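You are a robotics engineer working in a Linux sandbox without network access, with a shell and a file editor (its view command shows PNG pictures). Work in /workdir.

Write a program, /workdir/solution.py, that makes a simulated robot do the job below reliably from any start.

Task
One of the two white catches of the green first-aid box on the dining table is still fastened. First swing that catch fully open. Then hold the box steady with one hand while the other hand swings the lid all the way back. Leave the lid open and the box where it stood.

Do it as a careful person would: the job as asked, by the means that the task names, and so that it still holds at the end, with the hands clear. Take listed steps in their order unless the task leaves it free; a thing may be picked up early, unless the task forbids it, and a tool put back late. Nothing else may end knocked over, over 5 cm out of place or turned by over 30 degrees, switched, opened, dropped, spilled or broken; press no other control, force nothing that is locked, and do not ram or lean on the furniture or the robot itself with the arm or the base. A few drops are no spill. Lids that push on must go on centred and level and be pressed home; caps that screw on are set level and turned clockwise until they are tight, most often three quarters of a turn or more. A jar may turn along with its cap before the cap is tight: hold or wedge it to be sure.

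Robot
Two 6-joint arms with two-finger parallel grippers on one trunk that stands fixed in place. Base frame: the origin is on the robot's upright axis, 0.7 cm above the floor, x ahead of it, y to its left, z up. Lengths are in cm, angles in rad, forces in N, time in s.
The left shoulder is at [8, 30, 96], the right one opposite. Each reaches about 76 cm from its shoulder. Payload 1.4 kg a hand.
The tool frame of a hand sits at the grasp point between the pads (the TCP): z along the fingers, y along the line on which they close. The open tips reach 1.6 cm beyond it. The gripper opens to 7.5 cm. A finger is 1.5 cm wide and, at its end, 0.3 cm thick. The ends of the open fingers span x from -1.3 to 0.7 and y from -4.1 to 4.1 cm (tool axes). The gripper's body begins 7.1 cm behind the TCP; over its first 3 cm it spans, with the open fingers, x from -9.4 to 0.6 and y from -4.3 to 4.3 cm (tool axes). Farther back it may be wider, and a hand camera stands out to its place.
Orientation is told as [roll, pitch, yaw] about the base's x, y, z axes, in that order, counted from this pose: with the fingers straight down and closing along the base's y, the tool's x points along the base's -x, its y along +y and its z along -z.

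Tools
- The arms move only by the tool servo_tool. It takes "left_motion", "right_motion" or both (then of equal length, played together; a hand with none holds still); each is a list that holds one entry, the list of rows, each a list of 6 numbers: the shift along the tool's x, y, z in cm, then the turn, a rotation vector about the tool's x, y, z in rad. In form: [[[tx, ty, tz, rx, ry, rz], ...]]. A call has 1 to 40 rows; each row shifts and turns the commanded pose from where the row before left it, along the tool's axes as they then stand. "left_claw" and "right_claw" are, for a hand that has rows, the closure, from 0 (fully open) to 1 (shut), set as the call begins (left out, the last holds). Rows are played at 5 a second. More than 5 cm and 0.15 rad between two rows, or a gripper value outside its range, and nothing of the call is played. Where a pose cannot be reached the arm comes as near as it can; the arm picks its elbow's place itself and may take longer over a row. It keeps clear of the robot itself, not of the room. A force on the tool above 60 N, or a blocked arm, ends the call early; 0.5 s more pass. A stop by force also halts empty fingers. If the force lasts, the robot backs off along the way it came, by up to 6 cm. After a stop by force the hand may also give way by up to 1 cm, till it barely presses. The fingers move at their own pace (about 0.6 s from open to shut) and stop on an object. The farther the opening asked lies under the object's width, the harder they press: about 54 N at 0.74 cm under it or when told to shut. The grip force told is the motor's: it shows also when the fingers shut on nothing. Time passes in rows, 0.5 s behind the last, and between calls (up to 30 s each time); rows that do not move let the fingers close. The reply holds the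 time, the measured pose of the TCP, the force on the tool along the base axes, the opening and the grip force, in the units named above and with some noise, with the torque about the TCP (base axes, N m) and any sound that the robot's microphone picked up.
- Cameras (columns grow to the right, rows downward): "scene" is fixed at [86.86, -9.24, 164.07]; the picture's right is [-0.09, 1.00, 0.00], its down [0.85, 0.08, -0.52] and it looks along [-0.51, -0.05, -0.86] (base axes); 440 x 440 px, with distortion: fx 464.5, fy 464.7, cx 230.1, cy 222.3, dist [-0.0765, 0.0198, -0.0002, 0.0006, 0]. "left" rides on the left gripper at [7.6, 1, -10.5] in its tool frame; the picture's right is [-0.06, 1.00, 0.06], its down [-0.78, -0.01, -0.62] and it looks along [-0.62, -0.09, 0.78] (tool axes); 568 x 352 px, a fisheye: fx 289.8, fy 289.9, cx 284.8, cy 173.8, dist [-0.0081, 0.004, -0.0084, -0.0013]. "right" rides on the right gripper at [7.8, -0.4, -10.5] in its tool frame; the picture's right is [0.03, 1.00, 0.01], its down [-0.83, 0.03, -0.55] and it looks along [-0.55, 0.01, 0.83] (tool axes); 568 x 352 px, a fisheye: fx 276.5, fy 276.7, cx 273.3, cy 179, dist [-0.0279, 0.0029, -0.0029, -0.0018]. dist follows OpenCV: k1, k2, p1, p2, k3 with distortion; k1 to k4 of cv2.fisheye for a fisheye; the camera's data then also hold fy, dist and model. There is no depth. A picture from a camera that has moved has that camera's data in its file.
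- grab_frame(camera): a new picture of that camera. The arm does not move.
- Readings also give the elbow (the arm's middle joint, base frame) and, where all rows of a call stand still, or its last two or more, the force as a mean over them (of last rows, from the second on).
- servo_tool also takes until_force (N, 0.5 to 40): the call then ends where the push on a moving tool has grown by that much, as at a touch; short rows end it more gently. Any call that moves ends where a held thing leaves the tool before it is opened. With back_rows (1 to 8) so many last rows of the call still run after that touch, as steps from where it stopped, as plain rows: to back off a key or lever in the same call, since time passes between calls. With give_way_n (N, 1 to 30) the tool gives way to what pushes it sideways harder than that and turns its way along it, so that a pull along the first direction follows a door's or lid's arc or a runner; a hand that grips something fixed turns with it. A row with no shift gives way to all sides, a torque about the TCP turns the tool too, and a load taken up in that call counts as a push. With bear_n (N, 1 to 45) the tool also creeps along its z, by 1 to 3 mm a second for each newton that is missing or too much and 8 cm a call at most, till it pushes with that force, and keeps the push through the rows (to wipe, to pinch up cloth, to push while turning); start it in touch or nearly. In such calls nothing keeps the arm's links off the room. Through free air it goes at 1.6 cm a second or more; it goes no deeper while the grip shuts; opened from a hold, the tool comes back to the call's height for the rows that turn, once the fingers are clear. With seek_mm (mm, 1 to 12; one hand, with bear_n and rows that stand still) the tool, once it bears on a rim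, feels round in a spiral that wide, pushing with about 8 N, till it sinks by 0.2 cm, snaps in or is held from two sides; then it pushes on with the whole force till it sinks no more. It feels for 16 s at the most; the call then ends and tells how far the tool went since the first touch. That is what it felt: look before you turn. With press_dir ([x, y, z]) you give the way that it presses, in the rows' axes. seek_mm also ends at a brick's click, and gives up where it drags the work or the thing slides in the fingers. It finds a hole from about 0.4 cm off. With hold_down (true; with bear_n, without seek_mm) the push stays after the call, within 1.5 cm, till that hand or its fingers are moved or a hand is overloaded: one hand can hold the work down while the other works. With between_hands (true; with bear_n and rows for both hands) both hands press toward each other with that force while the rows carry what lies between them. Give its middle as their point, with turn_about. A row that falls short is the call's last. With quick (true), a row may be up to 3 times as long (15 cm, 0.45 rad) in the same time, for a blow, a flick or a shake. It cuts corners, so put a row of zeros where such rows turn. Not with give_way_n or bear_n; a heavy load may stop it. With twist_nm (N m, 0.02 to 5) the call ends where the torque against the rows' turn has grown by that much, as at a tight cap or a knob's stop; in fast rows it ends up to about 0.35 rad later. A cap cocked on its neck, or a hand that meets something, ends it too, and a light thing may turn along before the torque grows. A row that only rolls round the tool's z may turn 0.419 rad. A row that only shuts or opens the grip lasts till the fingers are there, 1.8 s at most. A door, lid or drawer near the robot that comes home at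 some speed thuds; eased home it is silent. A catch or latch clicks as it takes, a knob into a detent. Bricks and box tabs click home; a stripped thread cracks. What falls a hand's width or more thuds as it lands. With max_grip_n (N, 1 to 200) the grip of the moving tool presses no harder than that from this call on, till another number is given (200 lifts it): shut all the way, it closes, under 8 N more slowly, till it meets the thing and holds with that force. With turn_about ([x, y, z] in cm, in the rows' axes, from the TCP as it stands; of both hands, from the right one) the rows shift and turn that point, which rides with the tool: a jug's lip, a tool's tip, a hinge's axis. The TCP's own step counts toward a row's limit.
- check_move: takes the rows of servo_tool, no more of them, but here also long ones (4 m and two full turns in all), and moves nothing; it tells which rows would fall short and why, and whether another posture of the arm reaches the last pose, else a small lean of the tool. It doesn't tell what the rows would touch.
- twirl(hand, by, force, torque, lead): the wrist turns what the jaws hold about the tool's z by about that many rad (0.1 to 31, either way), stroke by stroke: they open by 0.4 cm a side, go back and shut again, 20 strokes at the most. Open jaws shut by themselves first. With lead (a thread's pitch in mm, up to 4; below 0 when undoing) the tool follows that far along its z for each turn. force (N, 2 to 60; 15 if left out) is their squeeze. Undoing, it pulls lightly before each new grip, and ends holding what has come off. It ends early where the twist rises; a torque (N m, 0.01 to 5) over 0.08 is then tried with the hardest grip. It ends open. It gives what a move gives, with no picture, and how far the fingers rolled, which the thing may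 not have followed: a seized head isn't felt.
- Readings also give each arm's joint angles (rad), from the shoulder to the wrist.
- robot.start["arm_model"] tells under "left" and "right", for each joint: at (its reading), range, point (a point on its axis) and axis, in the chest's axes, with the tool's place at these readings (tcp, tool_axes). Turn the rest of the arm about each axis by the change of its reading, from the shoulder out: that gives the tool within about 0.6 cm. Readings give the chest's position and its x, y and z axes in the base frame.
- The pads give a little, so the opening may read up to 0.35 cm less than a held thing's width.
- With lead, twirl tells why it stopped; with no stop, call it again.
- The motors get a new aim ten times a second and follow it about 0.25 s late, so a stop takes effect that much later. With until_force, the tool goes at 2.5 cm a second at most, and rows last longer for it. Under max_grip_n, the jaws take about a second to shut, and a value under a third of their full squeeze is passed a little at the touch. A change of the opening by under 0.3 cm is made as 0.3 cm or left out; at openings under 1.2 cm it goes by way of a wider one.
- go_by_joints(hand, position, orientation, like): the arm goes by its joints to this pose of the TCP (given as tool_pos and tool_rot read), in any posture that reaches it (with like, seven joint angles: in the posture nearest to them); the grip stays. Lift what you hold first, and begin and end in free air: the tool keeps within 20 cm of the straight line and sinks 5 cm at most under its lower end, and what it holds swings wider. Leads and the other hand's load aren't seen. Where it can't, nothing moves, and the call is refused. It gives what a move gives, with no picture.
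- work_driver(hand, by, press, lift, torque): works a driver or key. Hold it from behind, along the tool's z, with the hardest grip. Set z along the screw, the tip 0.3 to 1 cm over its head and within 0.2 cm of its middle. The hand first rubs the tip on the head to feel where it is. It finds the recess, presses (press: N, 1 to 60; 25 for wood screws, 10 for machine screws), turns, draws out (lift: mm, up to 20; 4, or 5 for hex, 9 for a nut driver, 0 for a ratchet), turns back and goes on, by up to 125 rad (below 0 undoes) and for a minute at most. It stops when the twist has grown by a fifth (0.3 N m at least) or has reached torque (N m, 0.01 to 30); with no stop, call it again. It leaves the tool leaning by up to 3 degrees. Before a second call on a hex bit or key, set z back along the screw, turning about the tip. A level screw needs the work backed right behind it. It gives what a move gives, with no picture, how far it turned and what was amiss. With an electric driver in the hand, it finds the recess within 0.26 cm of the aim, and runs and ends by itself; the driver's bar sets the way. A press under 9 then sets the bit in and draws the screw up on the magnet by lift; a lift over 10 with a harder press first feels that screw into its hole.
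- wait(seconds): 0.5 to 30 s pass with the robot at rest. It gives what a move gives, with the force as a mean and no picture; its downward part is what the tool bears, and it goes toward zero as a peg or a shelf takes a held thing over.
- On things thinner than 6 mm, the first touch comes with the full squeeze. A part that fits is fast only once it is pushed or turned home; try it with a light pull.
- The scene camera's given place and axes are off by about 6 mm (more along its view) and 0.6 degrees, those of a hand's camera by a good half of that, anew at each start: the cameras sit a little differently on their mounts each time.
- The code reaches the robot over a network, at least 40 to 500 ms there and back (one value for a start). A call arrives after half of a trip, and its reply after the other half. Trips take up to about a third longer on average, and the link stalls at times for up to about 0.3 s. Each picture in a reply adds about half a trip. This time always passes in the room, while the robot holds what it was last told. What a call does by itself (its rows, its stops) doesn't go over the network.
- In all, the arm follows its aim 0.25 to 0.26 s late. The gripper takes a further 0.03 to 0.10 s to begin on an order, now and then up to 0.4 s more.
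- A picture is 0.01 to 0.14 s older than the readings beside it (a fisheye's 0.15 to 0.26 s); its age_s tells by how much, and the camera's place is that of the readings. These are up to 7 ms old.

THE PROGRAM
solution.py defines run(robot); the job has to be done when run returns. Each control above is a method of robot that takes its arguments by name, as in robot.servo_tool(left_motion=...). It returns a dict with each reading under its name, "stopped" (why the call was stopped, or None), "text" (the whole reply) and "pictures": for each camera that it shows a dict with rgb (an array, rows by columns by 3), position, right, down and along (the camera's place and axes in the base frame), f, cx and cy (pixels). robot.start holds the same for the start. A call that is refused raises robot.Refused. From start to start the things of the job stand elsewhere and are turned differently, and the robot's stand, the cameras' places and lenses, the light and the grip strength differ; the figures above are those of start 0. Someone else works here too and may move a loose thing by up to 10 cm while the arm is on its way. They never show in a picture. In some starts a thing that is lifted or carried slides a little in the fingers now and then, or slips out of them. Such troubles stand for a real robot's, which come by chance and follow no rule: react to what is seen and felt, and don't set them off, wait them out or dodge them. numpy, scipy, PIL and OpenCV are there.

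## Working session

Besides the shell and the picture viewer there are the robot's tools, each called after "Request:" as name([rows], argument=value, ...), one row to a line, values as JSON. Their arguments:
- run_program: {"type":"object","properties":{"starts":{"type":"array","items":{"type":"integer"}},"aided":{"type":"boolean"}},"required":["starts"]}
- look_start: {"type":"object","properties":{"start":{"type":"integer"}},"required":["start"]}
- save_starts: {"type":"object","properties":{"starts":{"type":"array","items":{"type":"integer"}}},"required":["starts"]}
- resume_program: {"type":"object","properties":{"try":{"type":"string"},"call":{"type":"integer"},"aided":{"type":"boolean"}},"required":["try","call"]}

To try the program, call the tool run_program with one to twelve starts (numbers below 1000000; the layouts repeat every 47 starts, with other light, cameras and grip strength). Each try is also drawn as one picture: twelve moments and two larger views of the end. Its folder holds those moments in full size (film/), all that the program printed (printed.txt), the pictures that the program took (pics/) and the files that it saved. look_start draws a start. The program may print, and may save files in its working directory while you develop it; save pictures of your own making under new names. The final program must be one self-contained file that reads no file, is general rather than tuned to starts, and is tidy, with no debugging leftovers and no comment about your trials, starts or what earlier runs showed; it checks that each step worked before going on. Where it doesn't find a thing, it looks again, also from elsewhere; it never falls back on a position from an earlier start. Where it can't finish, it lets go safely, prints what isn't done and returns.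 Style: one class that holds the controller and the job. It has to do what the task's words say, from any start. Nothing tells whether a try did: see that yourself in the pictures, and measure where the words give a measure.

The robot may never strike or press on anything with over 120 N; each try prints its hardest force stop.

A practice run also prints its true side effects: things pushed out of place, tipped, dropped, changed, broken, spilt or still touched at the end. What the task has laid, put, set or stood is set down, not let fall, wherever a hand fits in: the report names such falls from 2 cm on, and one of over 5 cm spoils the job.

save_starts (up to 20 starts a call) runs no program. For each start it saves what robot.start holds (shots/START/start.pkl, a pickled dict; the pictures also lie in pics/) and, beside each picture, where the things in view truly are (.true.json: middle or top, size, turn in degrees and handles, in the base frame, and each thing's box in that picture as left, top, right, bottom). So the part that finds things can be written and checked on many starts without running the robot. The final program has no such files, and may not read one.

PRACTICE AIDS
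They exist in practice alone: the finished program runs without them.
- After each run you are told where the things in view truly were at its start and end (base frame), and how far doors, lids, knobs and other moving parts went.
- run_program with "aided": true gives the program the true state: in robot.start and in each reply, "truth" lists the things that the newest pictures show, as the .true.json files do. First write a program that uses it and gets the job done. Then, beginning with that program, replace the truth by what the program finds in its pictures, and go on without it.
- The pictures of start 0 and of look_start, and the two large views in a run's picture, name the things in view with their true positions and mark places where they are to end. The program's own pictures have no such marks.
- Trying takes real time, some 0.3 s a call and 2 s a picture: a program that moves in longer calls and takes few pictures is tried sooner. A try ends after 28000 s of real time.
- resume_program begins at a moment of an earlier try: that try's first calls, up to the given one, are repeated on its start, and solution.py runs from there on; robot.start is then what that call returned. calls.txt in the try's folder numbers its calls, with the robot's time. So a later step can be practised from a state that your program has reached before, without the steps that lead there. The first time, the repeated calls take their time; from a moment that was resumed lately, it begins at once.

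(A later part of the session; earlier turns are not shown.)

```bash
cd /workdir && cat src/d_job.py
```

```text
# ---------------------------------------------------------------- the job

def motion_rows(start, path, step):
    """servo_tool rows that lead from a pose through the poses of a path."""
    rows = []
    for goal in path:
        spin, shift = rotvec(start[:3, :3].T @ goal[:3, :3]), goal[:3, 3] - start[:3, 3]
        share = np.linspace(0, 1, 2 + int(max(norm(shift) / step, norm(spin) / 0.14)))
        poses = pose(start[:3, :3] @ turn(spin, share), start[:3, 3] + share[:, None] * shift)
        steps = inv(poses[:-1]) @ poses[1:]
        rows += np.c_[steps[:, :3, 3], rotvec(steps[:, :3, :3])].tolist()
        start = goal
    return rows


def displacement(box, other):
    """How far the box's corners lie apart in two poses, at most."""
    corners = vectors(*grid([-HALF_LENGTH, HALF_LENGTH], [-HALF_DEPTH, HALF_DEPTH], [0]))
    return norm(apply(box, corners) - apply(other, corners), axis=1).max()


def require(condition, trouble):
    if not condition:
        raise RuntimeError(trouble)


class FirstAidOpener:
    """Drives the two soft arms by their cameras, and does the job with them."""

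    def __init__(self, robot):
        self.robot = robot
        self.troubles = (RuntimeError, robot.Refused)
        self.reading = robot.start
        self.aim = {hand: self.measured(hand) for hand in HANDS}
        self.rest_pose = {hand: shifted(self.aim[hand], [-5, 9 * SIDE[hand], 7]) for hand in HANDS}
        self.mount = {}
        for hand in HANDS:
            picture = robot.start["pictures"][hand]
            self.mount[hand] = camera_mount(picture, inv(self.aim[hand]) @ camera_pose(picture))
        # Where a hand truly is, against its readings: a shift (base frame) and a turn (tool frame).
        self.error = {hand: (np.zeros(3), np.eye(3)) for hand in HANDS}
        self.at_box = []
        self.tab_grips = {}
        self.box = self.origin = None
        self.state = np.zeros(3)

    # ---- readings

    def measured(self, hand):
        R = Rotation.from_euler("xyz", self.reading[f"{hand}_tool_rot"]).as_matrix() @ np.diag([-1.0, 1, -1])
        return pose(R, self.reading[f"{hand}_tool_pos"])

    def opening(self, hand):
        return self.reading[f"{hand}_grip_width"]

    def holds(self, hand):
        return self.opening(hand) > 0.25 and abs(self.reading[f"{hand}_gripper_force"]) > 3

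    def balls(self, hand):
        T = self.measured(hand)
        return arm_balls(hand, T, inverse_kinematics(hand, T)[0])

    def where(self, hand):
        """The hand's true pose in the box frame."""
        shift, twist = self.error[hand]
        return inv(self.box) @ shifted(self.measured(hand) @ pose(twist), shift)

    def as_read(self, hand, G):
        """What the readings tell when the hand truly is at G of the box frame."""
        shift, twist = self.error[hand]
        return within_reach(hand, shifted(self.box @ G, -shift) @ pose(twist.T))

    def miss(self, hand, G):
        return apply(self.where(hand), TIP) - apply(G, TIP)

    # ---- motion

    def play(self, paths, step=1.0, rest=1, **options):
        """Lead the aims of one or both hands along their paths (base frame); False if a grip gave on the way."""
        rows = {hand: motion_rows(self.aim[hand], path, step) for hand, path in paths.items()}
        count = max(map(len, rows.values())) + rest
        rows = {hand: own + [[0.0] * 6] * (count - len(own)) for hand, own in rows.items()}
        for first in range(0, count, 40):
            chunk = {hand: own[first:first + 40] for hand, own in rows.items()}
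            self.reading = self.robot.servo_tool(**{f"{hand}_motion": [own] for hand, own in chunk.items()}, **options)
            stop = self.reading["stopped"]
            if stop:
                self.aim = {hand: self.measured(hand) for hand in HANDS}
                require("left the tool" in stop, stop)
                return False
            for hand, own in chunk.items():
                for row in own:
                    self.aim[hand] = self.aim[hand] @ pose(turn(row[3:]), row[:3])
                if f"{hand} hand out of reach" in self.reading["text"]:
                    self.aim[hand] = self.measured(hand)
        return True

    def grip(self, hand, opening, force=200, rest=3):
        self.play({hand: []}, rest=rest, max_grip_n=force, **{f"{hand}_claw": max(0, 1 - opening / FULL_OPENING)})

    def squeeze(self, hand):
        """Shut the fingers gently, and let what they hold settle between them."""
        self.grip(hand, 0, SQUEEZE)
        self.play({hand: []}, rest=3)

    def lead(self, hand):
        """The arm's joint angles, and how far their aims are ahead of them."""
        q, aim = inverse_kinematics(hand, np.array([self.measured(hand), self.aim[hand]]))[0]
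        return q, aim - q

    def travel(self, hand, goal, opening=FULL_OPENING):
        other, = set(HANDS) - {hand}
        if np.abs(self.lead(hand)[1]).max() > MOST_LEAD:
            self.aim[hand] = self.measured(hand)
        box = pose(p=HANDY_PLACE - LID_TOP * Z_AXIS) if self.box is None else self.box
        path = plan_travel(hand, box, self.state[LID], self.aim[hand], goal, self.balls(other))
        require(path is not None, f"there is no free way for the {hand} arm")
        self.play({hand: path}, step=3, rest=3, max_grip_n=200, **{f"{hand}_claw": 1 - opening / FULL_OPENING})

    def aims_for(self, hand, path):
        """Aims for a path (box frame), with the lead that each joint needs against friction and sag."""
        q, lead = self.lead(hand)
        lead, aims = np.clip(lead, -MOST_LEAD, MOST_LEAD), []
        for goal in inverse_kinematics(hand, self.as_read(hand, np.array(path)))[0]:
            lead = np.clip(lead + 4 * (goal - q), np.minimum(lead, -JOINT_FRICTION), np.maximum(lead, JOINT_FRICTION))
            aims.append(np.clip(goal + lead, JOINT_LOW + 0.01, JOINT_HIGH - 0.01))
            q = goal
        return forward_kinematics(hand, aims)[0]

    def move(self, hand, *path, step=1.0):
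        return self.play({hand: self.aims_for(hand, path)}, step)

    def settle(self, hand, G, tolerance=0.12, tries=4):
        for _ in range(tries):
            self.move(hand, G)
            if norm(self.miss(hand, G)) < tolerance:
                break

    def approach(self, hand, G, tolerance):
        """Bring the fingertips to a pose, and check by the hand's camera that they got there."""
        for _ in range(3):
            self.settle(hand, G, tolerance * 0.6)
            self.locate(hand)
            if norm(self.miss(hand, G)) < tolerance:
                return
        require(norm(self.miss(hand, G)) < 2.5 * tolerance, f"the {hand} hand does not get to its place")

    def arrive(self, hand, G, opening=FULL_OPENING, joint=None):
        """Travel to a pose over the box, and check that the box is still there."""
        self.at_box.append(hand)
        self.travel(hand, self.as_read(hand, G), opening)
        expected = self.box
        self.track_box()
        if displacement(self.box, expected) > 2:
            self.box = expected
            raise RuntimeError("the box has been moved")
        self.locate(hand, joint)

    def press(self, hand, force, shift=(0, 0, 0)):
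        """Aim beyond the hand's place, shifted or not, so that the joints' springs exert a force (box frame)."""
        q = inverse_kinematics(hand, shifted(self.measured(hand), shift))[0]
        strain = joint_torques(hand, q, self.box[:3, :3] @ force) / JOINT_STIFFNESS
        goal = q + strain / max(1, np.abs(strain).max() / MOST_STRAIN)
        steps = np.linspace(inverse_kinematics(hand, self.aim[hand])[0], goal, 5)[1:]
        self.play({hand: forward_kinematics(hand, steps)[0]}, step=1.5)

    def withdraw(self, hand):
        """Let go, draw the fingers straight back and take the hand to its resting place."""
        self.tab_grips.pop(hand, None)
        if self.holds(hand):
            self.grip(hand, self.opening(hand) + 1.6)
        here = self.where(hand)
        self.move(hand, *[backed(here, distance) for distance in (1, 2, 3)], hover(here))
        self.travel(hand, self.rest_pose[hand], min(self.opening(hand), FULL_OPENING))
        self.at_box = [other for other in self.at_box if other != hand]

    def let_go(self):
        """Take the hands away after a trouble; a lid that is still held is laid down first."""
        for hand in self.at_box[::-1]:
            with contextlib.suppress(*self.troubles):
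                if hand in self.tab_grips and self.holds(hand) and self.state[LID] < 90 * DEG:
                    self.carry_lid(hand, 0)
            with contextlib.suppress(*self.troubles):
                self.withdraw(hand)

    # ---- looking

    def view(self, camera, picture=None):
        picture = picture or self.robot.grab_frame(camera=camera)["pictures"][camera]
        own_hand = (self.mount[camera], self.opening(camera)) if camera in HANDS else None
        arms = []
        for hand in set(HANDS) - {camera}:
            fingers = finger_sections(self.opening(hand), np.array([1, -0.5, -2.5])).mean(2).reshape(-1, 3)
            arms += [(self.balls(hand), ARM_RADII), (apply(self.measured(hand), fingers), [0.3, 0.8, 1.5] * 2)]
        return dict(picture, maps=colour_maps(picture), hidden=hidden_pixels(picture, own_hand, arms),
                    slack=2.5 if own_hand else 1.2, tilt=0.1 if own_hand else 0.01)

    def locate(self, hand, joint=None):
        """Find the hand against the box by its camera, and with that the angle of a catch or of the lid."""
        view, guess = self.view(hand), self.where(hand) @ self.mount[hand]
        best = (-1,)
        for reach, nudge in [(20, 0 * X_AXIS), (45, 0 * X_AXIS), *[(30, n) for n in 1.5 * np.r_[np.eye(3), -np.eye(3)]]]:
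            C, state = fit(view, shifted(guess, nudge), self.state, [LID] if joint == LID else [], reach)
            best = max(best, (match(view, C, state), C, state), key=lambda found: found[0])
            if best[0] > 0.75:
                break
        _, C, state = best
        if joint not in (None, LID):
            angles, evidence = scan_angle(view, C, state, joint)
            state[joint] = angles[evidence.argmax()]
            C, state = fit(view, C, state, [joint], 8)
        true, read = self.box @ C @ inv(self.mount[hand]), self.measured(hand)
        shift, twist = true[:3, 3] - read[:3, 3], read[:3, :3].T @ true[:3, :3]
        require(match(view, C, state) > 0.5 and norm(shift) < 5 and norm(rotvec(twist)) < 14 * DEG,
                f"the {hand} camera does not see the box where it should be")
        self.error[hand], self.state = (shift, twist), np.clip(state, 0, [CATCH_OPEN, CATCH_OPEN, LID_OPEN])

    def track_box(self):
        """Follow the box and its lid by the scene camera; False if it does not see them well."""
        quality, box, state = follow_box(self.view("scene"), self.box, self.state)
        if quality > 0.7:
            self.box, self.state[LID] = box, np.clip(state[LID], 0, LID_OPEN)
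        return quality > 0.7

    def views(self):
        """Views of the table, one after the other: as things stand, with the arms aside, from each hand."""
        yield self.view("scene")
        for hand in HANDS:
            self.travel(hand, self.rest_pose[hand])
        yield self.view("scene")
        for hand in HANDS:
            self.travel(hand, lookout(hand))
            view = self.view(hand)
            self.travel(hand, self.rest_pose[hand])
            yield view

    def find_box(self):
        """The box's pose and state, from the first view that shows them well."""
        for view in self.views():
            best = (0,) if self.box is None else follow_box(view, self.box, self.state)
            if best[0] < 0.85:
                farther = (0,) if self.box is None else follow_box(view, self.box, self.state, 45)
                best = max(best, farther, find_shut_box(view), key=lambda found: found[0])
            if best[0] > 0.7:
                return best[1:]
        raise RuntimeError("the first-aid box is not to be seen")

    def survey(self):
        """See how the box stands. Where someone has put the shut box elsewhere, that is its place from now on."""
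        box, state = self.find_box()
        if self.box is None:
            self.origin = box
            self.state[:LID] = state[:LID] if state[:LID].min() == 0 else 0
        elif displacement(box, self.box) > 2:
            self.error = {hand: (np.zeros(3), np.eye(3)) for hand in HANDS}
            if state[LID] < 10 * DEG:
                self.origin = box
        self.box, self.state[LID] = box, np.clip(state[LID], 0, LID_OPEN)

    # ---- sliding the box

    def draw_nearer(self):
        """Slide the shut box, under the fingertips, into easier reach."""
        plan, origin = plan_press(self.box, 0, 0), self.origin
        require(plan and self.state[LID] < 10 * DEG and displacement(self.box, origin) < 5, "the box is out of reach")
        hand, G = plan
        self.arrive(hand, hover(G))
        self.grip(hand, 0)
        self.approach(hand, shifted(G, 0.4 * Z_AXIS), 0.5)
        way = unit((HANDY_PLACE - self.box[:3, 3]) * [1, 1, 0])
        for push, distance in ((5, 0), (7, 0), (7, 2.5), (7, 2.5), (0, 0)):
            self.press(hand, -push * Z_AXIS, distance * way)
        self.withdraw(hand)
        self.survey()
        self.origin = origin

    def put_back(self):
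        """Slide the open box, between both hands, back to where it stood."""
        for _ in range(4):
            if displacement(self.box, self.origin) < 1.2 or not all(map(self.holds, HANDS)):
                return
            change, share = inv(self.box) @ self.origin, np.linspace(0.1, 1, 15)
            way = pose(turn(rotvec(change[:3, :3]), share), np.outer(share, change[:3, 3]))
            self.play({hand: self.aims_for(hand, way @ self.where(hand)) for hand in HANDS}, step=2)
            self.box = self.origin
            self.track_box()

    # ---- the catch

    def pry_catch(self, hand, G, catch, force):
        """Pin the box down with one fingertip on its lid, and let the other finger push the catch off it."""
        self.grip(hand, 0)
        self.approach(hand, shifted(G, [0, 0.7, 1.2]), 0.4)
        self.approach(hand, shifted(G, [0, 0.25, 0.35]), 0.2)
        self.settle(hand, shifted(G, [0, 0.03, 0.05]), tries=3)
        for push in (-5 * Z_AXIS, 0.6 * force, force):
            self.press(hand, push)
        self.grip(hand, 2.2)
        for push in (0.4 * force * Z_AXIS, 0 * force):
            self.press(hand, push)
        self.move(hand, shifted(self.where(hand), 1.5 * Z_AXIS), hover(G))
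        self.grip(hand, FULL_OPENING)
        self.locate(hand, catch)

    def lower_catch(self, hand, G, catch):
        """Lead the shut fingertips down between the lid and the loose catch, which swings it to its stop."""
        arc = place(G[:3, :3], vectors(CATCH_U[catch], *np.transpose(CATCH_STROKE)))
        self.grip(hand, 0)
        self.approach(hand, shifted(arc[0], 0.6 * Z_AXIS), 0.3)
        self.settle(hand, arc[0], 0.2)
        self.move(hand, *arc[1:-1], step=0.5)
        self.settle(hand, arc[-1], 0.25, tries=2)
        self.move(hand, shifted(arc[-1], [0, 0.4, 4]), hover(G))
        self.grip(hand, FULL_OPENING)
        self.locate(hand, catch)

    def open_catch(self, catch):
        """Pry a catch loose and swing it down; False if the arm lacks the reach or the strength for it here."""
        plan = plan_press(self.box, CATCH_U[catch], CAP_BACK)
        if not plan:
            return False
        hand, G = plan
        self.arrive(hand, hover(G), joint=catch)
        for force in PRY_FORCES:
            if not self.catch_is_loose(catch):
                self.pry_catch(hand, G, catch, force)
        for stroke in range(3):
            if self.catch_is_loose(catch) and not (stroke and self.catch_is_open(catch)):
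                self.lower_catch(hand, G, catch)
        self.withdraw(hand)
        return self.catch_is_loose(catch)

    # ---- the lid

    def take_tab(self, hand, grip):
        lid = lid_frame(self.state[LID])
        G = inv(lid) @ tab_pose(grip, self.state[LID])
        self.arrive(hand, lid @ shifted(hover(G), -Y_AXIS), grip.width + 2.2)
        for _ in range(2):
            self.approach(hand, lid @ shifted(G, [0, -1.3, 0.3]), 0.4)
            self.approach(hand, lid @ G, 0.2)
            self.squeeze(hand)
            if self.holds(hand):
                self.tab_grips[hand] = grip
                return
            self.move(hand, shifted(self.where(hand), -1.8 * lid[:3, 1]))
            self.grip(hand, grip.width + 2.2)
            self.track_box()
            self.locate(hand)
        raise RuntimeError("the fingers do not get the lid's tab")

    def brace_box(self, hand, hold):
        self.arrive(hand, hover(hold.brace))
        self.grip(hand, 0)
        self.approach(hand, shifted(hold.brace, 0.8 * hold.normal), 0.4)
        self.settle(hand, shifted(hold.brace, -0.15 * hold.normal), tries=2)
        self.locate(hand)

    def pinch_wall(self, hand, hold):
        for _ in range(2):
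            self.move(hand, shifted(backed(hold.pinch, 2), 0.3 * hold.normal))
            self.grip(hand, RIM_OPENING, rest=2)
            self.locate(hand, LID)
            self.approach(hand, hold.pinch, 0.25)
            self.squeeze(hand)
            if self.holds(hand):
                return
        raise RuntimeError("the fingers do not get the box's wall")

    def carry_lid(self, hand, end, holder=None, push=None):
        """Lead the tab along its arc in stages, each from where the scene camera sees it."""
        grip, anchor = self.tab_grips[hand], self.box
        for _ in range(10):
            start = self.state[LID]
            if abs(min(end, LID_OPEN) - start) < 1.5 * DEG:
                return
            goal = np.clip(end, start - 22 * DEG, start + 22 * DEG)
            angles = np.linspace(start, goal, 3 + int(abs(goal - start) / (0.6 * DEG)))[1:]
            paths = {hand: self.aims_for(hand, [inv(self.box) @ anchor @ tab_pose(grip, angle) for angle in angles])}
            if holder:
                paths[holder] = self.aims_for(holder, shifted(self.where(holder), np.outer(angles - start, push)))
            self.play(paths, step=2)
            require(self.holds(hand), "the lid's tab has slipped out of the fingers")
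            self.state[LID] = np.clip(arc_angle(apply(self.where(hand), grip.pad)) - arc_angle(grip.spot), 0, LID_OPEN)
            if self.track_box():
                gap = apply(tab_pose(grip, self.state[LID]), grip.pad) - apply(self.where(hand), grip.pad)
                self.error[hand] = self.error[hand][0] + self.box[:3, :3] @ gap, self.error[hand][1]
        raise RuntimeError("the lid does not follow the hand")

    def open_lid(self):
        """Swing the lid back while the other hand holds the box; False if the arms lack the reach for it here."""
        plan = plan_lid(self.box)
        if not plan:
            return False
        swinger, grip, holder, hold = plan
        self.take_tab(swinger, grip)
        self.brace_box(holder, hold)
        self.locate(swinger)
        self.carry_lid(swinger, max(hold.crack + 2 * DEG, self.state[LID]), holder, -1.0 * hold.normal)
        if hold.crack < LID_OPEN:
            self.pinch_wall(holder, hold)
            self.carry_lid(swinger, LID_OPEN + 2 * DEG)
        self.put_back()
        self.withdraw(swinger)
        self.withdraw(holder)
        return True

    # ---- the whole

    def catch_is_loose(self, catch):
        return self.state[catch] > 10 * DEG

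    def catch_is_open(self, catch):
        return self.state[catch] > CATCH_OPEN - 6 * DEG

    def lid_is_open(self):
        return self.state[LID] > LID_OPEN - 4 * DEG

    def take_step(self):
        """Look at the box and do what comes next; False if nothing is left to do."""
        self.survey()
        if self.lid_is_open():
            return False
        catch = self.state[:LID].argmin()
        if not (self.open_lid() if self.catch_is_open(catch) else self.open_catch(catch)):
            self.draw_nearer()
        return True

    def do_job(self):
        for _ in range(9):
            try:
                if not self.take_step():
                    break
            except self.troubles as trouble:
                print(f"Letting go to look again: {trouble}.")
                self.let_go()
        checks = {"the catch is not fully open": all(map(self.catch_is_open, range(LID))),
                  "the lid is not all the way back": self.lid_is_open(),
                  "the box is not where it stood": self.box is None or displacement(self.box, self.origin) < 3,
                  "a hand is not clear of the box": not self.at_box}
        undone = [fault for fault, fine in checks.items() if not fine]
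        print("Not done: " + "; ".join(undone) + "." if undone else "Done: the catch and the lid are open.")


def run(robot):
    FirstAidOpener(robot).do_job()
```

```bash
cd /workdir && cat src/b_vision.py
```

```text
# ---------------------------------------------------------------- cameras

def camera_pose(picture):
    U, _, V = np.linalg.svd(np.c_[picture["right"], picture["down"], picture["along"]])
    return pose(U @ V, picture["position"])


def project(picture, points):
    """The pixels of points that are given in the camera's frame."""
    k = picture["dist"]
    radius = norm(points[..., :2], axis=-1) + 1e-9
    angle = np.arctan2(radius, points[..., 2])
    if picture.get("model") == "fisheye":
        spread = angle * np.polyval([*k[3::-1], 1], np.minimum(angle, 1.25) ** 2)
    else:
        slope = np.tan(np.minimum(angle, 1.2))
        spread = slope * np.polyval([k[1], k[0], 1], np.minimum(slope, 1) ** 2)
    return [picture["cx"], picture["cy"]] + (spread / radius)[..., None] * points[..., :2] * [picture["f"], picture["fy"]]


def sample(image, pixels):
    return cv2.remap(image, pixels.astype(np.float32), None, cv2.INTER_LINEAR, borderMode=cv2.BORDER_REPLICATE)


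def colour_maps(picture):
    """The smoothed picture, how green it is and how white."""
    rgb = cv2.GaussianBlur(picture["rgb"].astype(np.float32), (0, 0), 0.7)
    r, g, b = cv2.split(rgb)
    green = np.minimum(g - r, 2.5 * (g - b)) / (g + r + 20)
    return rgb, np.clip((green - 0.03) / 0.14, 0, 1), rgb.min(2) / 120


def finger_sections(opening, depths):
    """The corners of both fingers at these z of the tool frame: [finger, depth, corner, xyz]."""
    back, thickness = (np.interp(depths, FINGER[:, 0], FINGER[:, i]) for i in (1, 2))
    corners = [vectors(x, opening / 2 + y, depths) for x in (FINGER_FRONT, back) for y in (0, thickness)]
    return np.stack(corners, 1) * np.array([[1, 1, 1], [1, -1, 1]])[:, None, None]


def camera_mount(picture, mount):
    """A hand camera's pose in the tool frame, corrected by where it sees the wide-open fingers."""
    image = np.log(cv2.GaussianBlur(picture["rgb"].astype(np.float32), (0, 0), 0.9) + 20)
    image = 3 * image - 2 * image.mean(2, keepdims=True)
    dx, dy = cv2.Sobel(image, -1, 1, 0) / 8, cv2.Sobel(image, -1, 0, 1) / 8
    edges = [vectors(FINGER_FRONT, s * np.linspace(3.78, 3.92, 4), 1.58) for s in (-1, 1)]
    for finger in finger_sections(FULL_OPENING, np.linspace(1.3, -3.5, 25)):
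        edges += [finger[:, 1], finger[:15, 2]]
    points, along = np.vstack(edges), np.vstack([np.gradient(edge, axis=0) for edge in edges])

    def pixels(points):
        return project(picture, apply(inv(mount), points))

    tangent = unit(pixels(points + 0.1 * along) - pixels(points))
    shift = np.zeros(3)
    for step in (0.1, 0.02):
        shifts = shift + step * vectors(*grid(*[np.arange(-10, 11)] * 3))
        at = pixels(points - shifts[:, None])
        contrast = norm(sample(dx, at) * tangent[:, 1:] - sample(dy, at) * tangent[:, :1], axis=2)
        shift = shifts[(contrast / (contrast + 0.1)).mean(1).argmax()]
    return shifted(mount, shift)


# ---------------------------------------------------------------- seeing the box

# Its blocks: the angle of the state that moves it (3: none), colour, edge radius, low and high corner.
BLOCKS = [(3, GREEN, 1.2, (-12.48, -8.46, 0.28), (12.48, 8.46, 7)),
          (LID, GREEN, 0.5, (-12.48, -8.47, 7), (12.48, 8.47, 8.37)),
          (LID, GREEN, 0.15, (-2, -10, 7.4), (2, -8.4, 7.97)),
          (LID, WHITE, 0, (-3.52, -1.13, 8.37), (3.52, 1.13, 8.39)),
          (LID, WHITE, 0, (-1.13, -3.52, 8.37), (1.13, 3.52, 8.39)),
          *[(i, WHITE, 0.03, (u - 1.4, -9.13, 4.62), (u + 1.4, -8.71, 8.61)) for i, u in enumerate(CATCH_U)],
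          *[(i, WHITE, 0.06, (u - 1.41, -10.01, 8.51), (u + 1.41, -8.02, 9.01)) for i, u in enumerate(CATCH_U)]]
BLOCK_JOINT, BLOCK_COLOUR, BLOCK_RADIUS, BLOCK_LOW, BLOCK_HIGH = map(np.array, zip(*BLOCKS))


def edge_marks():
    """Marks along the blocks' edges: block, point on the rounding's axis, its radius, direction, outward side."""
    marks = []
    for block, (_, _, radius, low, high) in enumerate(BLOCKS):
        middle, half = np.add(high, low) / 2, np.subtract(high, low) / 2
        for axis, a, b in itertools.product(range(3), (-1, 1), (-1, 1)):
            along, side = np.roll([1.0, 0, 0], axis), np.roll([0, a, b], axis)
            rounding = 0 if block == 0 and axis < 2 else radius
            count = round(2 * (half[axis] - radius) / (0.6 if block < 2 else 0.3))
            for i in range(count):
                point = middle + side * (half - rounding) + along * (half - radius) * ((2 * i + 1) / count - 1)
                marks.append((block, point, rounding, along, side))
    return map(np.array, zip(*marks))


MARK_BLOCK, MARK_POINT, MARK_RADIUS, MARK_ALONG, MARK_SIDE = edge_marks()


def block_frames(state):
    return np.array([*catch_frame(state[:LID]), lid_frame(state[LID]), np.eye(4)])[BLOCK_JOINT]


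def grazing_points(state, eye, marks):
    """Where sight lines from the eye graze the edges at these marks, their normals, and if they are outline."""
    T = block_frames(state)[MARK_BLOCK[marks]]
    R = T[:, :3, :3]
    normal = unit(np.cross(MARK_ALONG[marks], MARK_POINT[marks] - np.einsum("nji,nj->ni", R, eye - T[:, :3, 3])))
    normal *= np.sign((normal * MARK_SIDE[marks]).sum(1, keepdims=True))
    point = np.einsum("nij,nj->ni", R, MARK_POINT[marks] + MARK_RADIUS[marks, None] * normal) + T[:, :3, 3]
    return point, np.einsum("nij,nj->ni", R, normal), (normal * MARK_SIDE[marks]).min(1) > -1e-9


def sight_hits(state, eye, points):
    """At what share of the way from the eye to each point each block is met: [block, point]."""
    into = inv(block_frames(state))
    origin = apply(into, eye)[:, None]
    ray = apply(into, points) - origin + 1e-12
    inset = np.where(BLOCK_RADIUS < 1, 0.2 * BLOCK_RADIUS, 0)[:, None, None]
    a, b = (BLOCK_LOW[:, None] + inset - origin) / ray, (BLOCK_HIGH[:, None] - inset - origin) / ray
    enter, leave = np.minimum(a, b).max(2), np.maximum(a, b).min(2)
    return np.where((enter < leave) & (enter > 0), enter, np.inf)


def visible_outline(view, C, state):
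    """The marks at which camera C (box frame) should see a change of colour, with their pixels and normals."""
    eye = C[:3, 3]
    point, normal, shown = grazing_points(state, eye, slice(None))
    behind = []
    for offset in (-0.1, 0.08, 0.3):
        hits = sight_hits(state, eye, point + offset * normal)
        hits[MARK_BLOCK, np.arange(len(point))] = np.inf
        shown &= hits.min(0) > 0.995 if offset > 0 else hits[2:].min(0) > 0.98
        behind.append(np.where(np.isfinite(hits.min(0)), BLOCK_COLOUR[hits.argmin(0)], 0))
    colour = BLOCK_COLOUR[MARK_BLOCK]
    pixel, beside = project(view, apply(inv(C), [point, point + 0.01 * normal]))
    shown &= (behind[1] == behind[2]) & (behind[1] != colour) & (sample(view["hidden"], pixel[None])[0] == 0)
    green_side = (colour == GREEN).astype(int) - (behind[1] == GREEN)
    return np.flatnonzero(shown), pixel[shown], unit(beside - pixel)[shown], green_side[shown, None]


def find_edges(view, C, state, reach):
    """For each visible mark, the matching edge within reach pixels: marks, pixels, normals, weights, misses."""
    marks, pixel, normal, green_side = visible_outline(view, C, state)
    if not len(marks):
        return marks, pixel, normal, np.zeros(0), np.zeros(0)
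    steps = np.arange(-reach - 4, reach + 4.01, 0.5)
    line = pixel[:, None] + steps[:, None] * normal[:, None]
    rgb, green, white, hidden = (sample(image, line) for image in (*view["maps"], view["hidden"]))
    inside = np.where(green_side == 0, white, green_side * green)
    drop = np.zeros_like(inside)
    drop[:, 8:-8] = (inside[:, 5:-11] - inside[:, 11:-5]) * (hidden[:, 8:-8] == 0)
    rows, best = np.arange(len(marks)), 8 + (drop * np.exp(-0.5 * (steps / reach) ** 2))[:, 8:-8].argmax(1)
    window = rgb[rows[:, None], best[:, None] + np.arange(-6, 7)]
    change = window[:, -2:].mean(1) - window[:, :2].mean(1)
    slope = np.maximum(0, (np.diff(window, axis=1) * change[:, None]).sum(2)) ** 2 + 1e-9
    miss = steps[best] + slope @ (np.arange(12) - 5.5) / 2 / slope.sum(1)
    return marks, pixel + miss[:, None] * normal, normal, np.clip(2.5 * drop[rows, best] - 0.5, 0, 1), miss


def agreement(view, C, state):
    """The visible marks, and which of them lie on an edge of the picture."""
    marks, _, _, weight, miss = find_edges(view, C, state, 3)
    return marks, (weight > 0.2) & (np.abs(miss) < 1.5)


def match(view, C, state):
    """The share of the expected outline that the picture shows; low where little of it is in view."""
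    agrees = agreement(view, C, state)[1]
    return agrees.sum() / (len(agrees) + 10)


def fit(view, C, state, free=(), reach=12):
    """Fit the camera's pose in the box frame, and the free angles of the state, to the picture's edges."""
    free = list(free)
    pivot = apply(C, [0, 0, max(10, (RIM * Z_AXIS - C[:3, 3]) @ C[:3, 2])])
    prior = np.r_[2, 2, 2, view["tilt"], view["tilt"], 0.1, [0.5] * len(free)] ** -2.0

    def changed(x):
        angles = np.array(state, float)
        angles[free] += x[6:]
        return place(turn(x[3:6]), pivot + x[:3], pivot) @ C, angles

    x = np.zeros(len(prior))
    for width in [r for r in (45, 45, 30, 30, 20, 20, 12, 8, 5, 5, 3, 3) if r <= reach]:
        marks, edge, normal, weight, _ = find_edges(view, *changed(x), width)

        def misses(x):
            camera, angles = changed(x)
            points = grazing_points(angles, camera[:3, 3], marks)[0]
            return ((project(view, apply(inv(camera), points)) - edge) * normal).sum(1)

        miss = misses(x)
        J = np.array([(misses(x + 1e-4 * e) - miss) / 1e-4 for e in np.eye(len(x))]).T
        step = np.zeros_like(x)
        for _ in range(5):
            w = weight / (1 + (4 * (miss + J @ step) / width) ** 2) / (0.8 * width) ** 2
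            step = -np.linalg.solve(J.T @ (J * w[:, None]) + np.diag(prior), J.T @ (w * miss) + prior * x)
        x = x + step
    return changed(x)


def scan_angle(view, C, state, joint):
    """Try one angle of the state over its whole range: the angles, and the picture's evidence for each."""
    angles = np.arange(0, (LID_OPEN if joint == LID else CATCH_OPEN) + 0.01, (2 if joint == LID else 6) * DEG)
    evidence = []
    for angle in angles:
        marks, _, _, weight, miss = find_edges(view, C, np.where(np.arange(3) == joint, angle, state), 5)
        support = np.minimum(2 * weight, 1) * np.exp(-0.5 * (miss / view["slack"]) ** 2) - 0.4
        evidence.append(support[BLOCK_JOINT[MARK_BLOCK[marks]] == joint].sum())
    return angles, np.array(evidence)


def lid_candidates(view):
    """Box poses at which a view from above shows a green oblong with a white cross, at table height."""
    cell, table = 0.5, 75.0
    xs, ys = np.arange(10, 100, cell), np.arange(-60, 60, cell)
    plane = vectors(xs[:, None], ys, table + LID_TOP)
    pixels = project(view, apply(inv(camera_pose(view)), plane))
    green = (sample(view["maps"][1], pixels) - 0.4) * (sample(view["hidden"], pixels) == 0)
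    x, y = np.mgrid[-44:45, -44:45] * cell
    yaws, scores = np.arange(0, 180, 5) * DEG, []
    for yaw in yaws:
        u, v = np.abs(x * np.cos(yaw) + y * np.sin(yaw)), np.abs(y * np.cos(yaw) - x * np.sin(yaw))
        beyond = np.maximum(u - HALF_LENGTH, v - HALF_DEPTH)
        cross = (np.minimum(u, v) < 1.1) & (np.maximum(u, v) < 3.5)
        scores.append(cv2.filter2D(green, -1, 1.6 * (beyond < 0) - 0.6 * (beyond < 4) - 6 * cross))
    best, yaw = np.max(scores, 0), yaws[np.argmax(scores, 0)]
    for _ in range(3):
        i, j = np.unravel_index(best.argmax(), best.shape)
        best[max(i - 8, 0):i + 9, max(j - 8, 0):j + 9] = -np.inf
        yield [pose(turn(Z_AXIS, yaw[i, j] + half), [xs[i], ys[j], table]) for half in (0, np.pi)]


def find_shut_box(view):
    """The best match in a view from above for the box with its lid down: match, pose, state."""
    camera, best = camera_pose(view), (0, None, None)
    for both_ways in lid_candidates(view):
        for box in both_ways:
            state = np.zeros(3)
            C = fit(view, inv(box) @ camera, state)[0]
            for catch in range(LID):
                evidence = scan_angle(view, C, state, catch)[1]
                state[catch] = 0 if evidence[0] > max(evidence[-1], 0) else CATCH_OPEN
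            C = fit(view, C, state, reach=5)[0]
            best = max(best, (match(view, C, state), upright(camera @ inv(C)), state), key=lambda found: found[0])
        if best[0] > 0.65:
            break
    return best


def follow_box(view, box, state, reach=12):
    """The best match for a box that stands near a known pose, with its lid at any angle: match, pose, state."""
    camera, best = camera_pose(view), (-1,)
    for lid in (state[LID], *np.linspace(0, LID_OPEN, 11)):
        C, angles = fit(view, inv(box) @ camera, [*state[:LID], lid], [LID], reach)
        best = max(best, (match(view, C, angles), upright(camera @ inv(C)), angles), key=lambda found: found[0])
        if best[0] > 0.8:
            break
    quality, seen, angles = best
    sight = seen[:3, 3] - camera[:3, 3]
    return quality, shifted(seen, sight * (box[2, 3] - seen[2, 3]) / sight[2]), angles


def upright(box):
    return place(turn(Z_AXIS, np.arctan2(box[1, 0], box[0, 0])), apply(box, RIM * Z_AXIS), RIM * Z_AXIS)


def hidden_pixels(picture, own_hand, arms):
    """The pixels that tell nothing of the box: the border, the camera's own hand and the arms' balls."""
    hidden = np.zeros(picture["rgb"].shape[:2], np.uint8)

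    def cover(points):
        cv2.fillConvexPoly(hidden, cv2.convexHull(project(picture, points).astype(np.int32)), 1)

    if own_hand:
        mount, opening = own_hand
        for finger in finger_sections(opening, np.array([1.6, -2, -5.7, -7.2])):
            for i in range(3):
                cover(apply(inv(mount), finger[i:i + 2].reshape(-1, 3)))
        cover(apply(inv(mount), vectors(*grid([-9.4, 0.8], np.linspace(-6, 6, 7), [-6, -10]))))
        unlit = cv2.morphologyEx((picture["rgb"].max(2) < 8).astype(np.uint8), cv2.MORPH_OPEN, np.ones((9, 9)))
        hidden = cv2.dilate(hidden | unlit, np.ones((17, 17)))
    for centres, radii in arms:
        for centre, radius in zip(apply(inv(camera_pose(picture)), centres), radii):
            if centre[2] > radius + 1:
                cover(centre + (radius + 1) * unit(vectors(*grid(*[[-1, -0.4, 0.4, 1]] * 3))))
    return np.pad(hidden[3:-3, 3:-3], 3, constant_values=1)
```

```bash
cd /workdir && cat dev/hooks.py && cat dev/L && cat dev/ed.py && cat dev/common.py && cat dev/p6.py && cat dev/p1.py dev/p2.py dev/p3.py
```

```text
# ======== dev hooks
import pickle,traceback
np.set_printoptions(precision=2,suppress=True,linewidth=220)
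_LOG=[];_OUT=open('log.txt','w')
def _p(*a): print(*a,file=_OUT,flush=True)
class _Proxy:
    def __init__(s,r):
        s.r=r;s.start=r.start;s.Refused=r.Refused;s.T={};s.n=0;s.B0=None;s.note(r.start);s.job=None;s.maxd=0
    def note(s,r):
        for t in r.get('truth') or []: s.T[t['name']]=t
        if s.B0 is None and 'first-aid box lid' in s.T: s.B0=s.B();s.y0=s.T['first-aid box']['yaw']
    def B(s):
        b=s.T['first-aid box'];a=-unit(s.T['first-aid box lid']['axis']);return pose(turn(Z_AXIS,np.arctan2(a[1],a[0])),b['centre'][:2]+[b['foot_top_z'][0]])
    def st(s):
        if s.B0 is None: return ''
        b=s.T['first-aid box'];d=apply(inv(s.B0),b['centre'])-[0,0,3.5];s.maxd=max(s.maxd,norm(d))
        return 'ang %s box %s %d %d'%([s.T.get('first-aid box '+k,{}).get('now') for k in('left catch','right catch','lid')],d.round(1),(b['yaw']-s.y0+90)%180-90,b['tilt'])
    def servo_tool(s,**k):
        r=s.r.servo_tool(**k);s.n+=1;s.note(r);return r
    def grab_frame(s,**k):
        r=s.r.grab_frame(**k);s.n+=1;s.note(r);return r
    def __getattr__(s,k):
        s.n+=1;return getattr(s.r,k)
class _Dev(FirstAidOpener):
    def play(s,paths,*a,**k):
        try: return super().play(paths,*a,**k)
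        finally:
            r=s.reading;ex=[l for l in r.get('text','').split('\n') if not l.startswith(('left_','right_','chest','clock','stops so far')) and 'joints allow' not in l]
            for h in paths:
                dq=inverse_kinematics(h,s.aim[h])[0]-inverse_kinematics(h,s.measured(h))[0]
                _p('  %3d %5.1f'%(s.robot.n,r['clock']),h[0],apply(s.where(h),TIP) if s.box is not None else '','dq',(1e3*dq).astype(int),'F',np.round(r[h+'_wrist_force']).astype(int),'w',r[h+'_grip_width'],'%dN'%r[h+'_gripper_force'],s.robot.st(),*ex)
            if ex and ex!=['heard: click'] and ex!=['','heard: click']: print('  ',s.robot.n,*[e[:150] for e in ex])
    def view(s,c,p=None):
        s.lastview=v=super().view(c,p);_LOG.append(dict(cam=c,view={k:x for k,x in v.items() if k!='maps'},T=dict(s.robot.T),read={k:x for k,x in s.reading.items() if k!='pictures'},box=s.box,state0=s.state.copy(),n=s.robot.n))
        if c in HANDS and s.box is not None: _LOG[-1].update(guess=s.where(c)@s.mount[c],mount=s.mount[c])
        return v
    def locate(s,h,*a,**k):
        t0=apply(s.where(h),TIP);super().locate(h,*a,**k);v=s.lastview;C=s.where(h)@s.mount[h];_LOG[-1].update(C=C,state=s.state.copy())
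        _p('      LOC',len(_LOG)-1,h[0],'%.2f'%match(v,C,s.state),len(agreement(v,C,s.state)[0]),'tip',apply(s.where(h),TIP),'jump',apply(s.where(h),TIP)-t0,'err',s.error[h][0].round(1),(rotvec(s.error[h][1])/DEG).round(1),(s.state/DEG).round(1))
    def track_box(s):
        ok=super().track_box();v=s.lastview;D=inv(s.origin)@s.box
        _p('      TRK',len(_LOG)-1,ok,'%.2f'%_Q[0],D[:2,3],'%.1f'%(rotvec(D[:3,:3])[2]/DEG),'lid %.1f'%(s.state[LID]/DEG))
        if not ok: print('trk-',end=' ')
        return ok
_C={};_Q=[0];_fb=follow_box
def follow_box(*a):
    r=_fb(*a);_Q[0]=r[0];return r
def _wrap(n):
    f=getattr(FirstAidOpener,n)
    def g(s,*a,**k):
        _C[n]=_C.get(n,0)+1
        _p(n,*[x for x in a if isinstance(x,(str,int,float))])
        try: r=f(s,*a,**k)
        except Exception as e: _p('!!',n,e);raise
        if n=='survey': D=inv(s.origin)@s.box;_p('   SURVEY',D[:2,3],'%.1f'%(rotvec(D[:3,:3])[2]/DEG),(s.state/DEG).round(1),s.robot.st())
        if 0 and n in('pry_catch','take_tab','pinch_wall'): print(n,s.robot.n,s.robot.st(),'w',s.reading['left_grip_width'],s.reading['right_grip_width'])
        return r
    setattr(_Dev,n,g)
for _n in 'pry_catch take_tab brace_box pinch_wall carry_lid open_lid survey draw_nearer lower_catch withdraw let_go put_back seat_lid'.split():
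    if hasattr(FirstAidOpener,_n): _wrap(_n)
_pp,_pl=plan_press,plan_lid
def plan_press(*a,**k):
    r=_pp(*a,**k)
    if r: _p('PLAN pry',r[0],'z',r[1][:3,2],'y',r[1][:3,1],'x',r[1][:3,0])
    return r
def plan_lid(*a,**k):
    r=_pl(*a,**k)
    if r: _p('PLAN lid',r[0],'w',r[1].width,'z',r[1].R[:,2],'x',r[1].R[:,0],'spin',r[1].spin/DEG,'tip',apply(tab_pose(r[1],0),TIP),'hold',apply(r[3].pinch,TIP),'z',r[3].pinch[:3,2],'crack %.0f'%(r[3].crack/DEG))
    return r
def run(robot):
    r=_Proxy(robot)
    try: _Dev(r).do_job()
    except Exception as e: _p(traceback.format_exc());print('EXC',repr(e))
    print('END',r.st(),'maxd %.1f'%r.maxd,{k:v for k,v in _C.items() if k in('pry_catch','lower_catch','take_tab','draw_nearer') and (v>1 or k[0]=='d')})
    pickle.dump(_LOG,open('log.pkl','wb'))
#!/bin/bash
# usage: L run from to   (call numbers)
awk -v a=${2:-0} -v b=${3:-999} '/^Traceback/{exit} {if ($1 ~ /^[0-9]+$/) n=$1; if ((n>=a && n<=b) || $1=="PLAN") print}' /workdir/runs/$1/log.txt | sed -E 's/ +/ /g; s/\[ /[/g; s/ \]/]/g; s/ang \[90.0, 90.0, /lid[/; s/, 90.0, -?0.0\]/]/; s/; the commanded pose.*//; s/\[90. 90. 0.\]//; s/\[0. 90. 0.\]//; s/box \[-?0. -?0. -?0.\] 0 0//'
def sub(path,a,b):
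    s=open(path).read();assert s.count(a)==1,(path,a,s.count(a));open(path,'w').write(s.replace(a,b))
def between(path,a,b,new):
    s=open(path).read();i=s.index(a);j=s.index(b,i) if b else len(s);open(path,'w').write(s[:i]+new+s[j:])
A,V,P,J,H=['/workdir/'+f for f in ('src/a_geom.py','src/b_vision.py','src/c_plan.py','src/d_job.py','dev/hooks.py')]
import json,pickle,glob,sys,time,os
for _f in sorted(glob.glob('/workdir/src/[a-d]_*.py')): exec(compile(open(_f).read(),_f,'exec'))
np.set_printoptions(precision=2,suppress=True,linewidth=220)
def trueB(T):
    b=T['first-aid box'];a=-unit(T['first-aid box lid']['axis'])
    if 'first-aid box right catch' in T and 'first-aid box left catch' in T: a=unit(np.array(T['first-aid box right catch']['pivot'])-T['first-aid box left catch']['pivot'])+a
    return pose(turn(Z_AXIS,np.arctan2(a[1],a[0])),b['centre'][:2]+[b['foot_top_z'][0]])
def shotB(n):
    L=[]
    for f in glob.glob(f'/workdir/shots/{n}/pics/*.true.json'): L+=json.load(open(f))['things']
    return trueB({t['name']:t for t in L})
exec(open('/workdir/dev/common.py').read())
import inspect
src=open('/workdir/src/c_plan.py').read().replace('(-16, -8, 8, 16)','(-32,-24,-16, -8, 8, 16,24,32)')
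exec(src)
def rim_holds():
    end, v, tilt, lean, roll = grid([-1, 1], np.arange(-6, 7, 3), np.arange(25, 76, 10) * DEG, np.arange(-60, 61, 15) * DEG, np.arange(0,360,30)*DEG)
    R = turn(Y_AXIS, end * tilt) @ turn(X_AXIS, np.pi + lean) @ turn(Z_AXIS, roll)
    pinch = place(R, vectors(end * (HALF_LENGTH - 0.8), v, RIM - 0.2))
    points = finger_points(pinch, 0)
    elevation = np.arctan2(points[..., 2] + 0.8 - RIM, HALF_DEPTH - points[..., 1])
    crack = np.where(np.abs(points[..., 0]) < HALF_LENGTH, elevation, 0).max(1)
    cost = 3 * penalty(crack, 8 * DEG, 52 * DEG) + (lean / (60 * DEG)) ** 2
    normal = vectors(end, 0, 0)
    return Hold(against_wall(shifted(pinch,-1.2*Z_AXIS), normal), normal, crack, pinch, cost)
eh,bh=end_holds,back_holds
_ch=cheapest
def cheapest(c,m): return _ch(c,600 if m==80 else m)
L=[(57,-12,45),(59,1,52),(57,-4,43),(47,10,167),(51,11,151),(54,3,41),(45,12,151),(52,0,53),(46,4,-171),(46,-1,-4),(54,-14,57),(58,-7,131),(51,6,137),(50,14,130),(45,-12,0),
(56,-1,87),(57,1,103),(58,-8,119),(58,7,83),(59,-12,-177),(60,-14,85),(55,-2,79),(58,13,-31),(59,10,103),(60,5,110)]
def one(a):
    global back_holds
    x,y,yaw=a;B=pose(turn(Z_AXIS,yaw*DEG),[x,y,75.5]);o=str(a)
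    for back_holds in (bh,rim_holds):
        r=plan_lid(B)
        if not r: o+=' | NONE';continue
        sw,g,ho,h=r
        hb=rate(ho,B,h.pinch)[2];gap=min(arm_clearance(rate(sw,B,tab_pose(g,a))[2],hb) for a in np.linspace(0,LID_OPEN,21))
        o+=' | %s %s z%s %.1f hold %s z%s x%s crack %d %.1f gap %.1f'%(sw[0],'END' if g.width>3.9 else 'FACE',g.R[:,2].round(1),g.cost,apply(h.pinch,TIP)[:2].round().astype(int),h.pinch[:3,2].round(1),h.pinch[:3,0].round(1),h.crack/DEG,h.cost,gap)
    return ' '.join(o.split())
from multiprocessing import Pool
with Pool(2) as P:
    for l in P.imap(one,L): print(l)
exec(open('/workdir/dev/common.py').read())
for n in map(int,sys.argv[1:]) if sys.argv[1:] else range(40):
    B=shotB(n);t=time.time();r=plan_lid(B)
    print(n,B[:2,3].round().astype(int),int(np.degrees(np.arctan2(B[1,0],B[0,0]))),end=' ')
    if not r: print('NONE');continue
    sw,g,ho,h=r
    hb=rate(ho,B,h.pinch)[2];gap=min(arm_clearance(rate(sw,B,tab_pose(g,a))[2],hb) for a in np.linspace(0,LID_OPEN,21))
    print(sw[0],'END' if g.width>3.9 else 'FACE dip %d'%round(-np.arcsin(g.R[2,2])/DEG),'z',g.R[:,2].round(1),'spin',(g.spin/DEG).round().astype(int),'%.1f'%g.cost,'hold',apply(h.pinch,TIP)[:2].round().astype(int),'crack %.0f'%(h.crack/DEG),'%.1f'%h.cost,'gap %.1f'%gap)
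exec(open('/workdir/dev/common.py').read())
for n in map(int,sys.argv[1:]) if sys.argv[1:] else range(40):
    B=shotB(n);r=plan_press(B,-8,CAP_BACK)
    if not r: print(n,'NONE');continue
    h,G=r;q,span=inverse_kinematics(h,B@G)
    out=[]
    for d in ([0,0,-1],[0,-.2,-1]):
        out.append(MOST_STRAIN/np.abs(joint_torques(h,q,B[:3,:3]@d)/JOINT_STIFFNESS).max())
    print(n,h[0],'z',G[:3,2],'y',G[:3,1],'span %.1f'%span,'maxP',np.round(out))
exec(open('/workdir/dev/common.py').read())
from multiprocessing import Pool
def one(n):
    B=shotB(n%40)
    if n>=40:
        rg=np.random.default_rng(n);B=pose(turn(Z_AXIS,rg.uniform(-np.pi,np.pi)),[rg.uniform(44,60),rg.uniform(-14,14),B[2,3]])
    home={h:pose(np.diag([-1.,1,-1]),[39.7,30*SIDE[h],88.5]) for h in HANDS}
    rest={h:shifted(home[h],[-5,9*SIDE[h],7]) for h in HANDS}
    at=dict(home);out=[]
    def go(h,goal,lid,start=None):
        o,=set(HANDS)-{h};ob=arm_balls(o,at[o],inverse_kinematics(o,at[o])[0])
        t=time.time();p=plan_travel(h,B,lid,at[h] if start is None else start,goal,ob);at[h]=goal
        if p is None: out.append('FAIL');return
        q=inverse_kinematics(h,p)[0];sf=travel_shortfalls(h,B,lid,q,ob)[3:-3].max(0)
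        out.append('%s %dcm'%(''.join('%d'%min(9,round(x)) for x in sf),norm(np.diff(p[:,:3,3],axis=0),axis=1).sum()))
    pp=plan_press(B,-8,CAP_BACK);pl=plan_lid(B)
    head='%d %s %d'%(n,B[:2,3].round().astype(int),np.degrees(np.arctan2(B[1,0],B[0,0])))
    if not pp or not pl: return head+' NOPLAN %s %s'%(bool(pp),bool(pl))
    h,G=pp;sw,g,ho,hold=pl
    go(h,B@hover(G),0);go(h,rest[h],0,B@hover(hover(G)))
    go(sw,B@shifted(hover(tab_pose(g,0)),-Y_AXIS),0);at[sw]=B@tab_pose(g,0)
    go(ho,B@hover(hold.brace),0);at[ho]=B@hold.pinch
    go(sw,rest[sw],LID_OPEN,B@hover(tab_pose(g,LID_OPEN)))
    go(ho,rest[ho],LID_OPEN,B@hover(hold.pinch))
    hb=rate(ho,B,hold.pinch)[2];gap=min(arm_clearance(rate(sw,B,tab_pose(g,a))[2],hb) for a in np.linspace(0,LID_OPEN,21))
    return head+' %s %s %.1f crack %d %.1f gap %.1f | '%(sw[0],'END' if g.width>3.9 else 'FACE',g.cost,hold.crack/DEG,hold.cost,gap)+' | '.join(out)
if __name__=='__main__':
    with Pool(os.cpu_count()) as P:
        for l in P.imap(one,range(int(sys.argv[1]),int(sys.argv[2]))): print(l)
```

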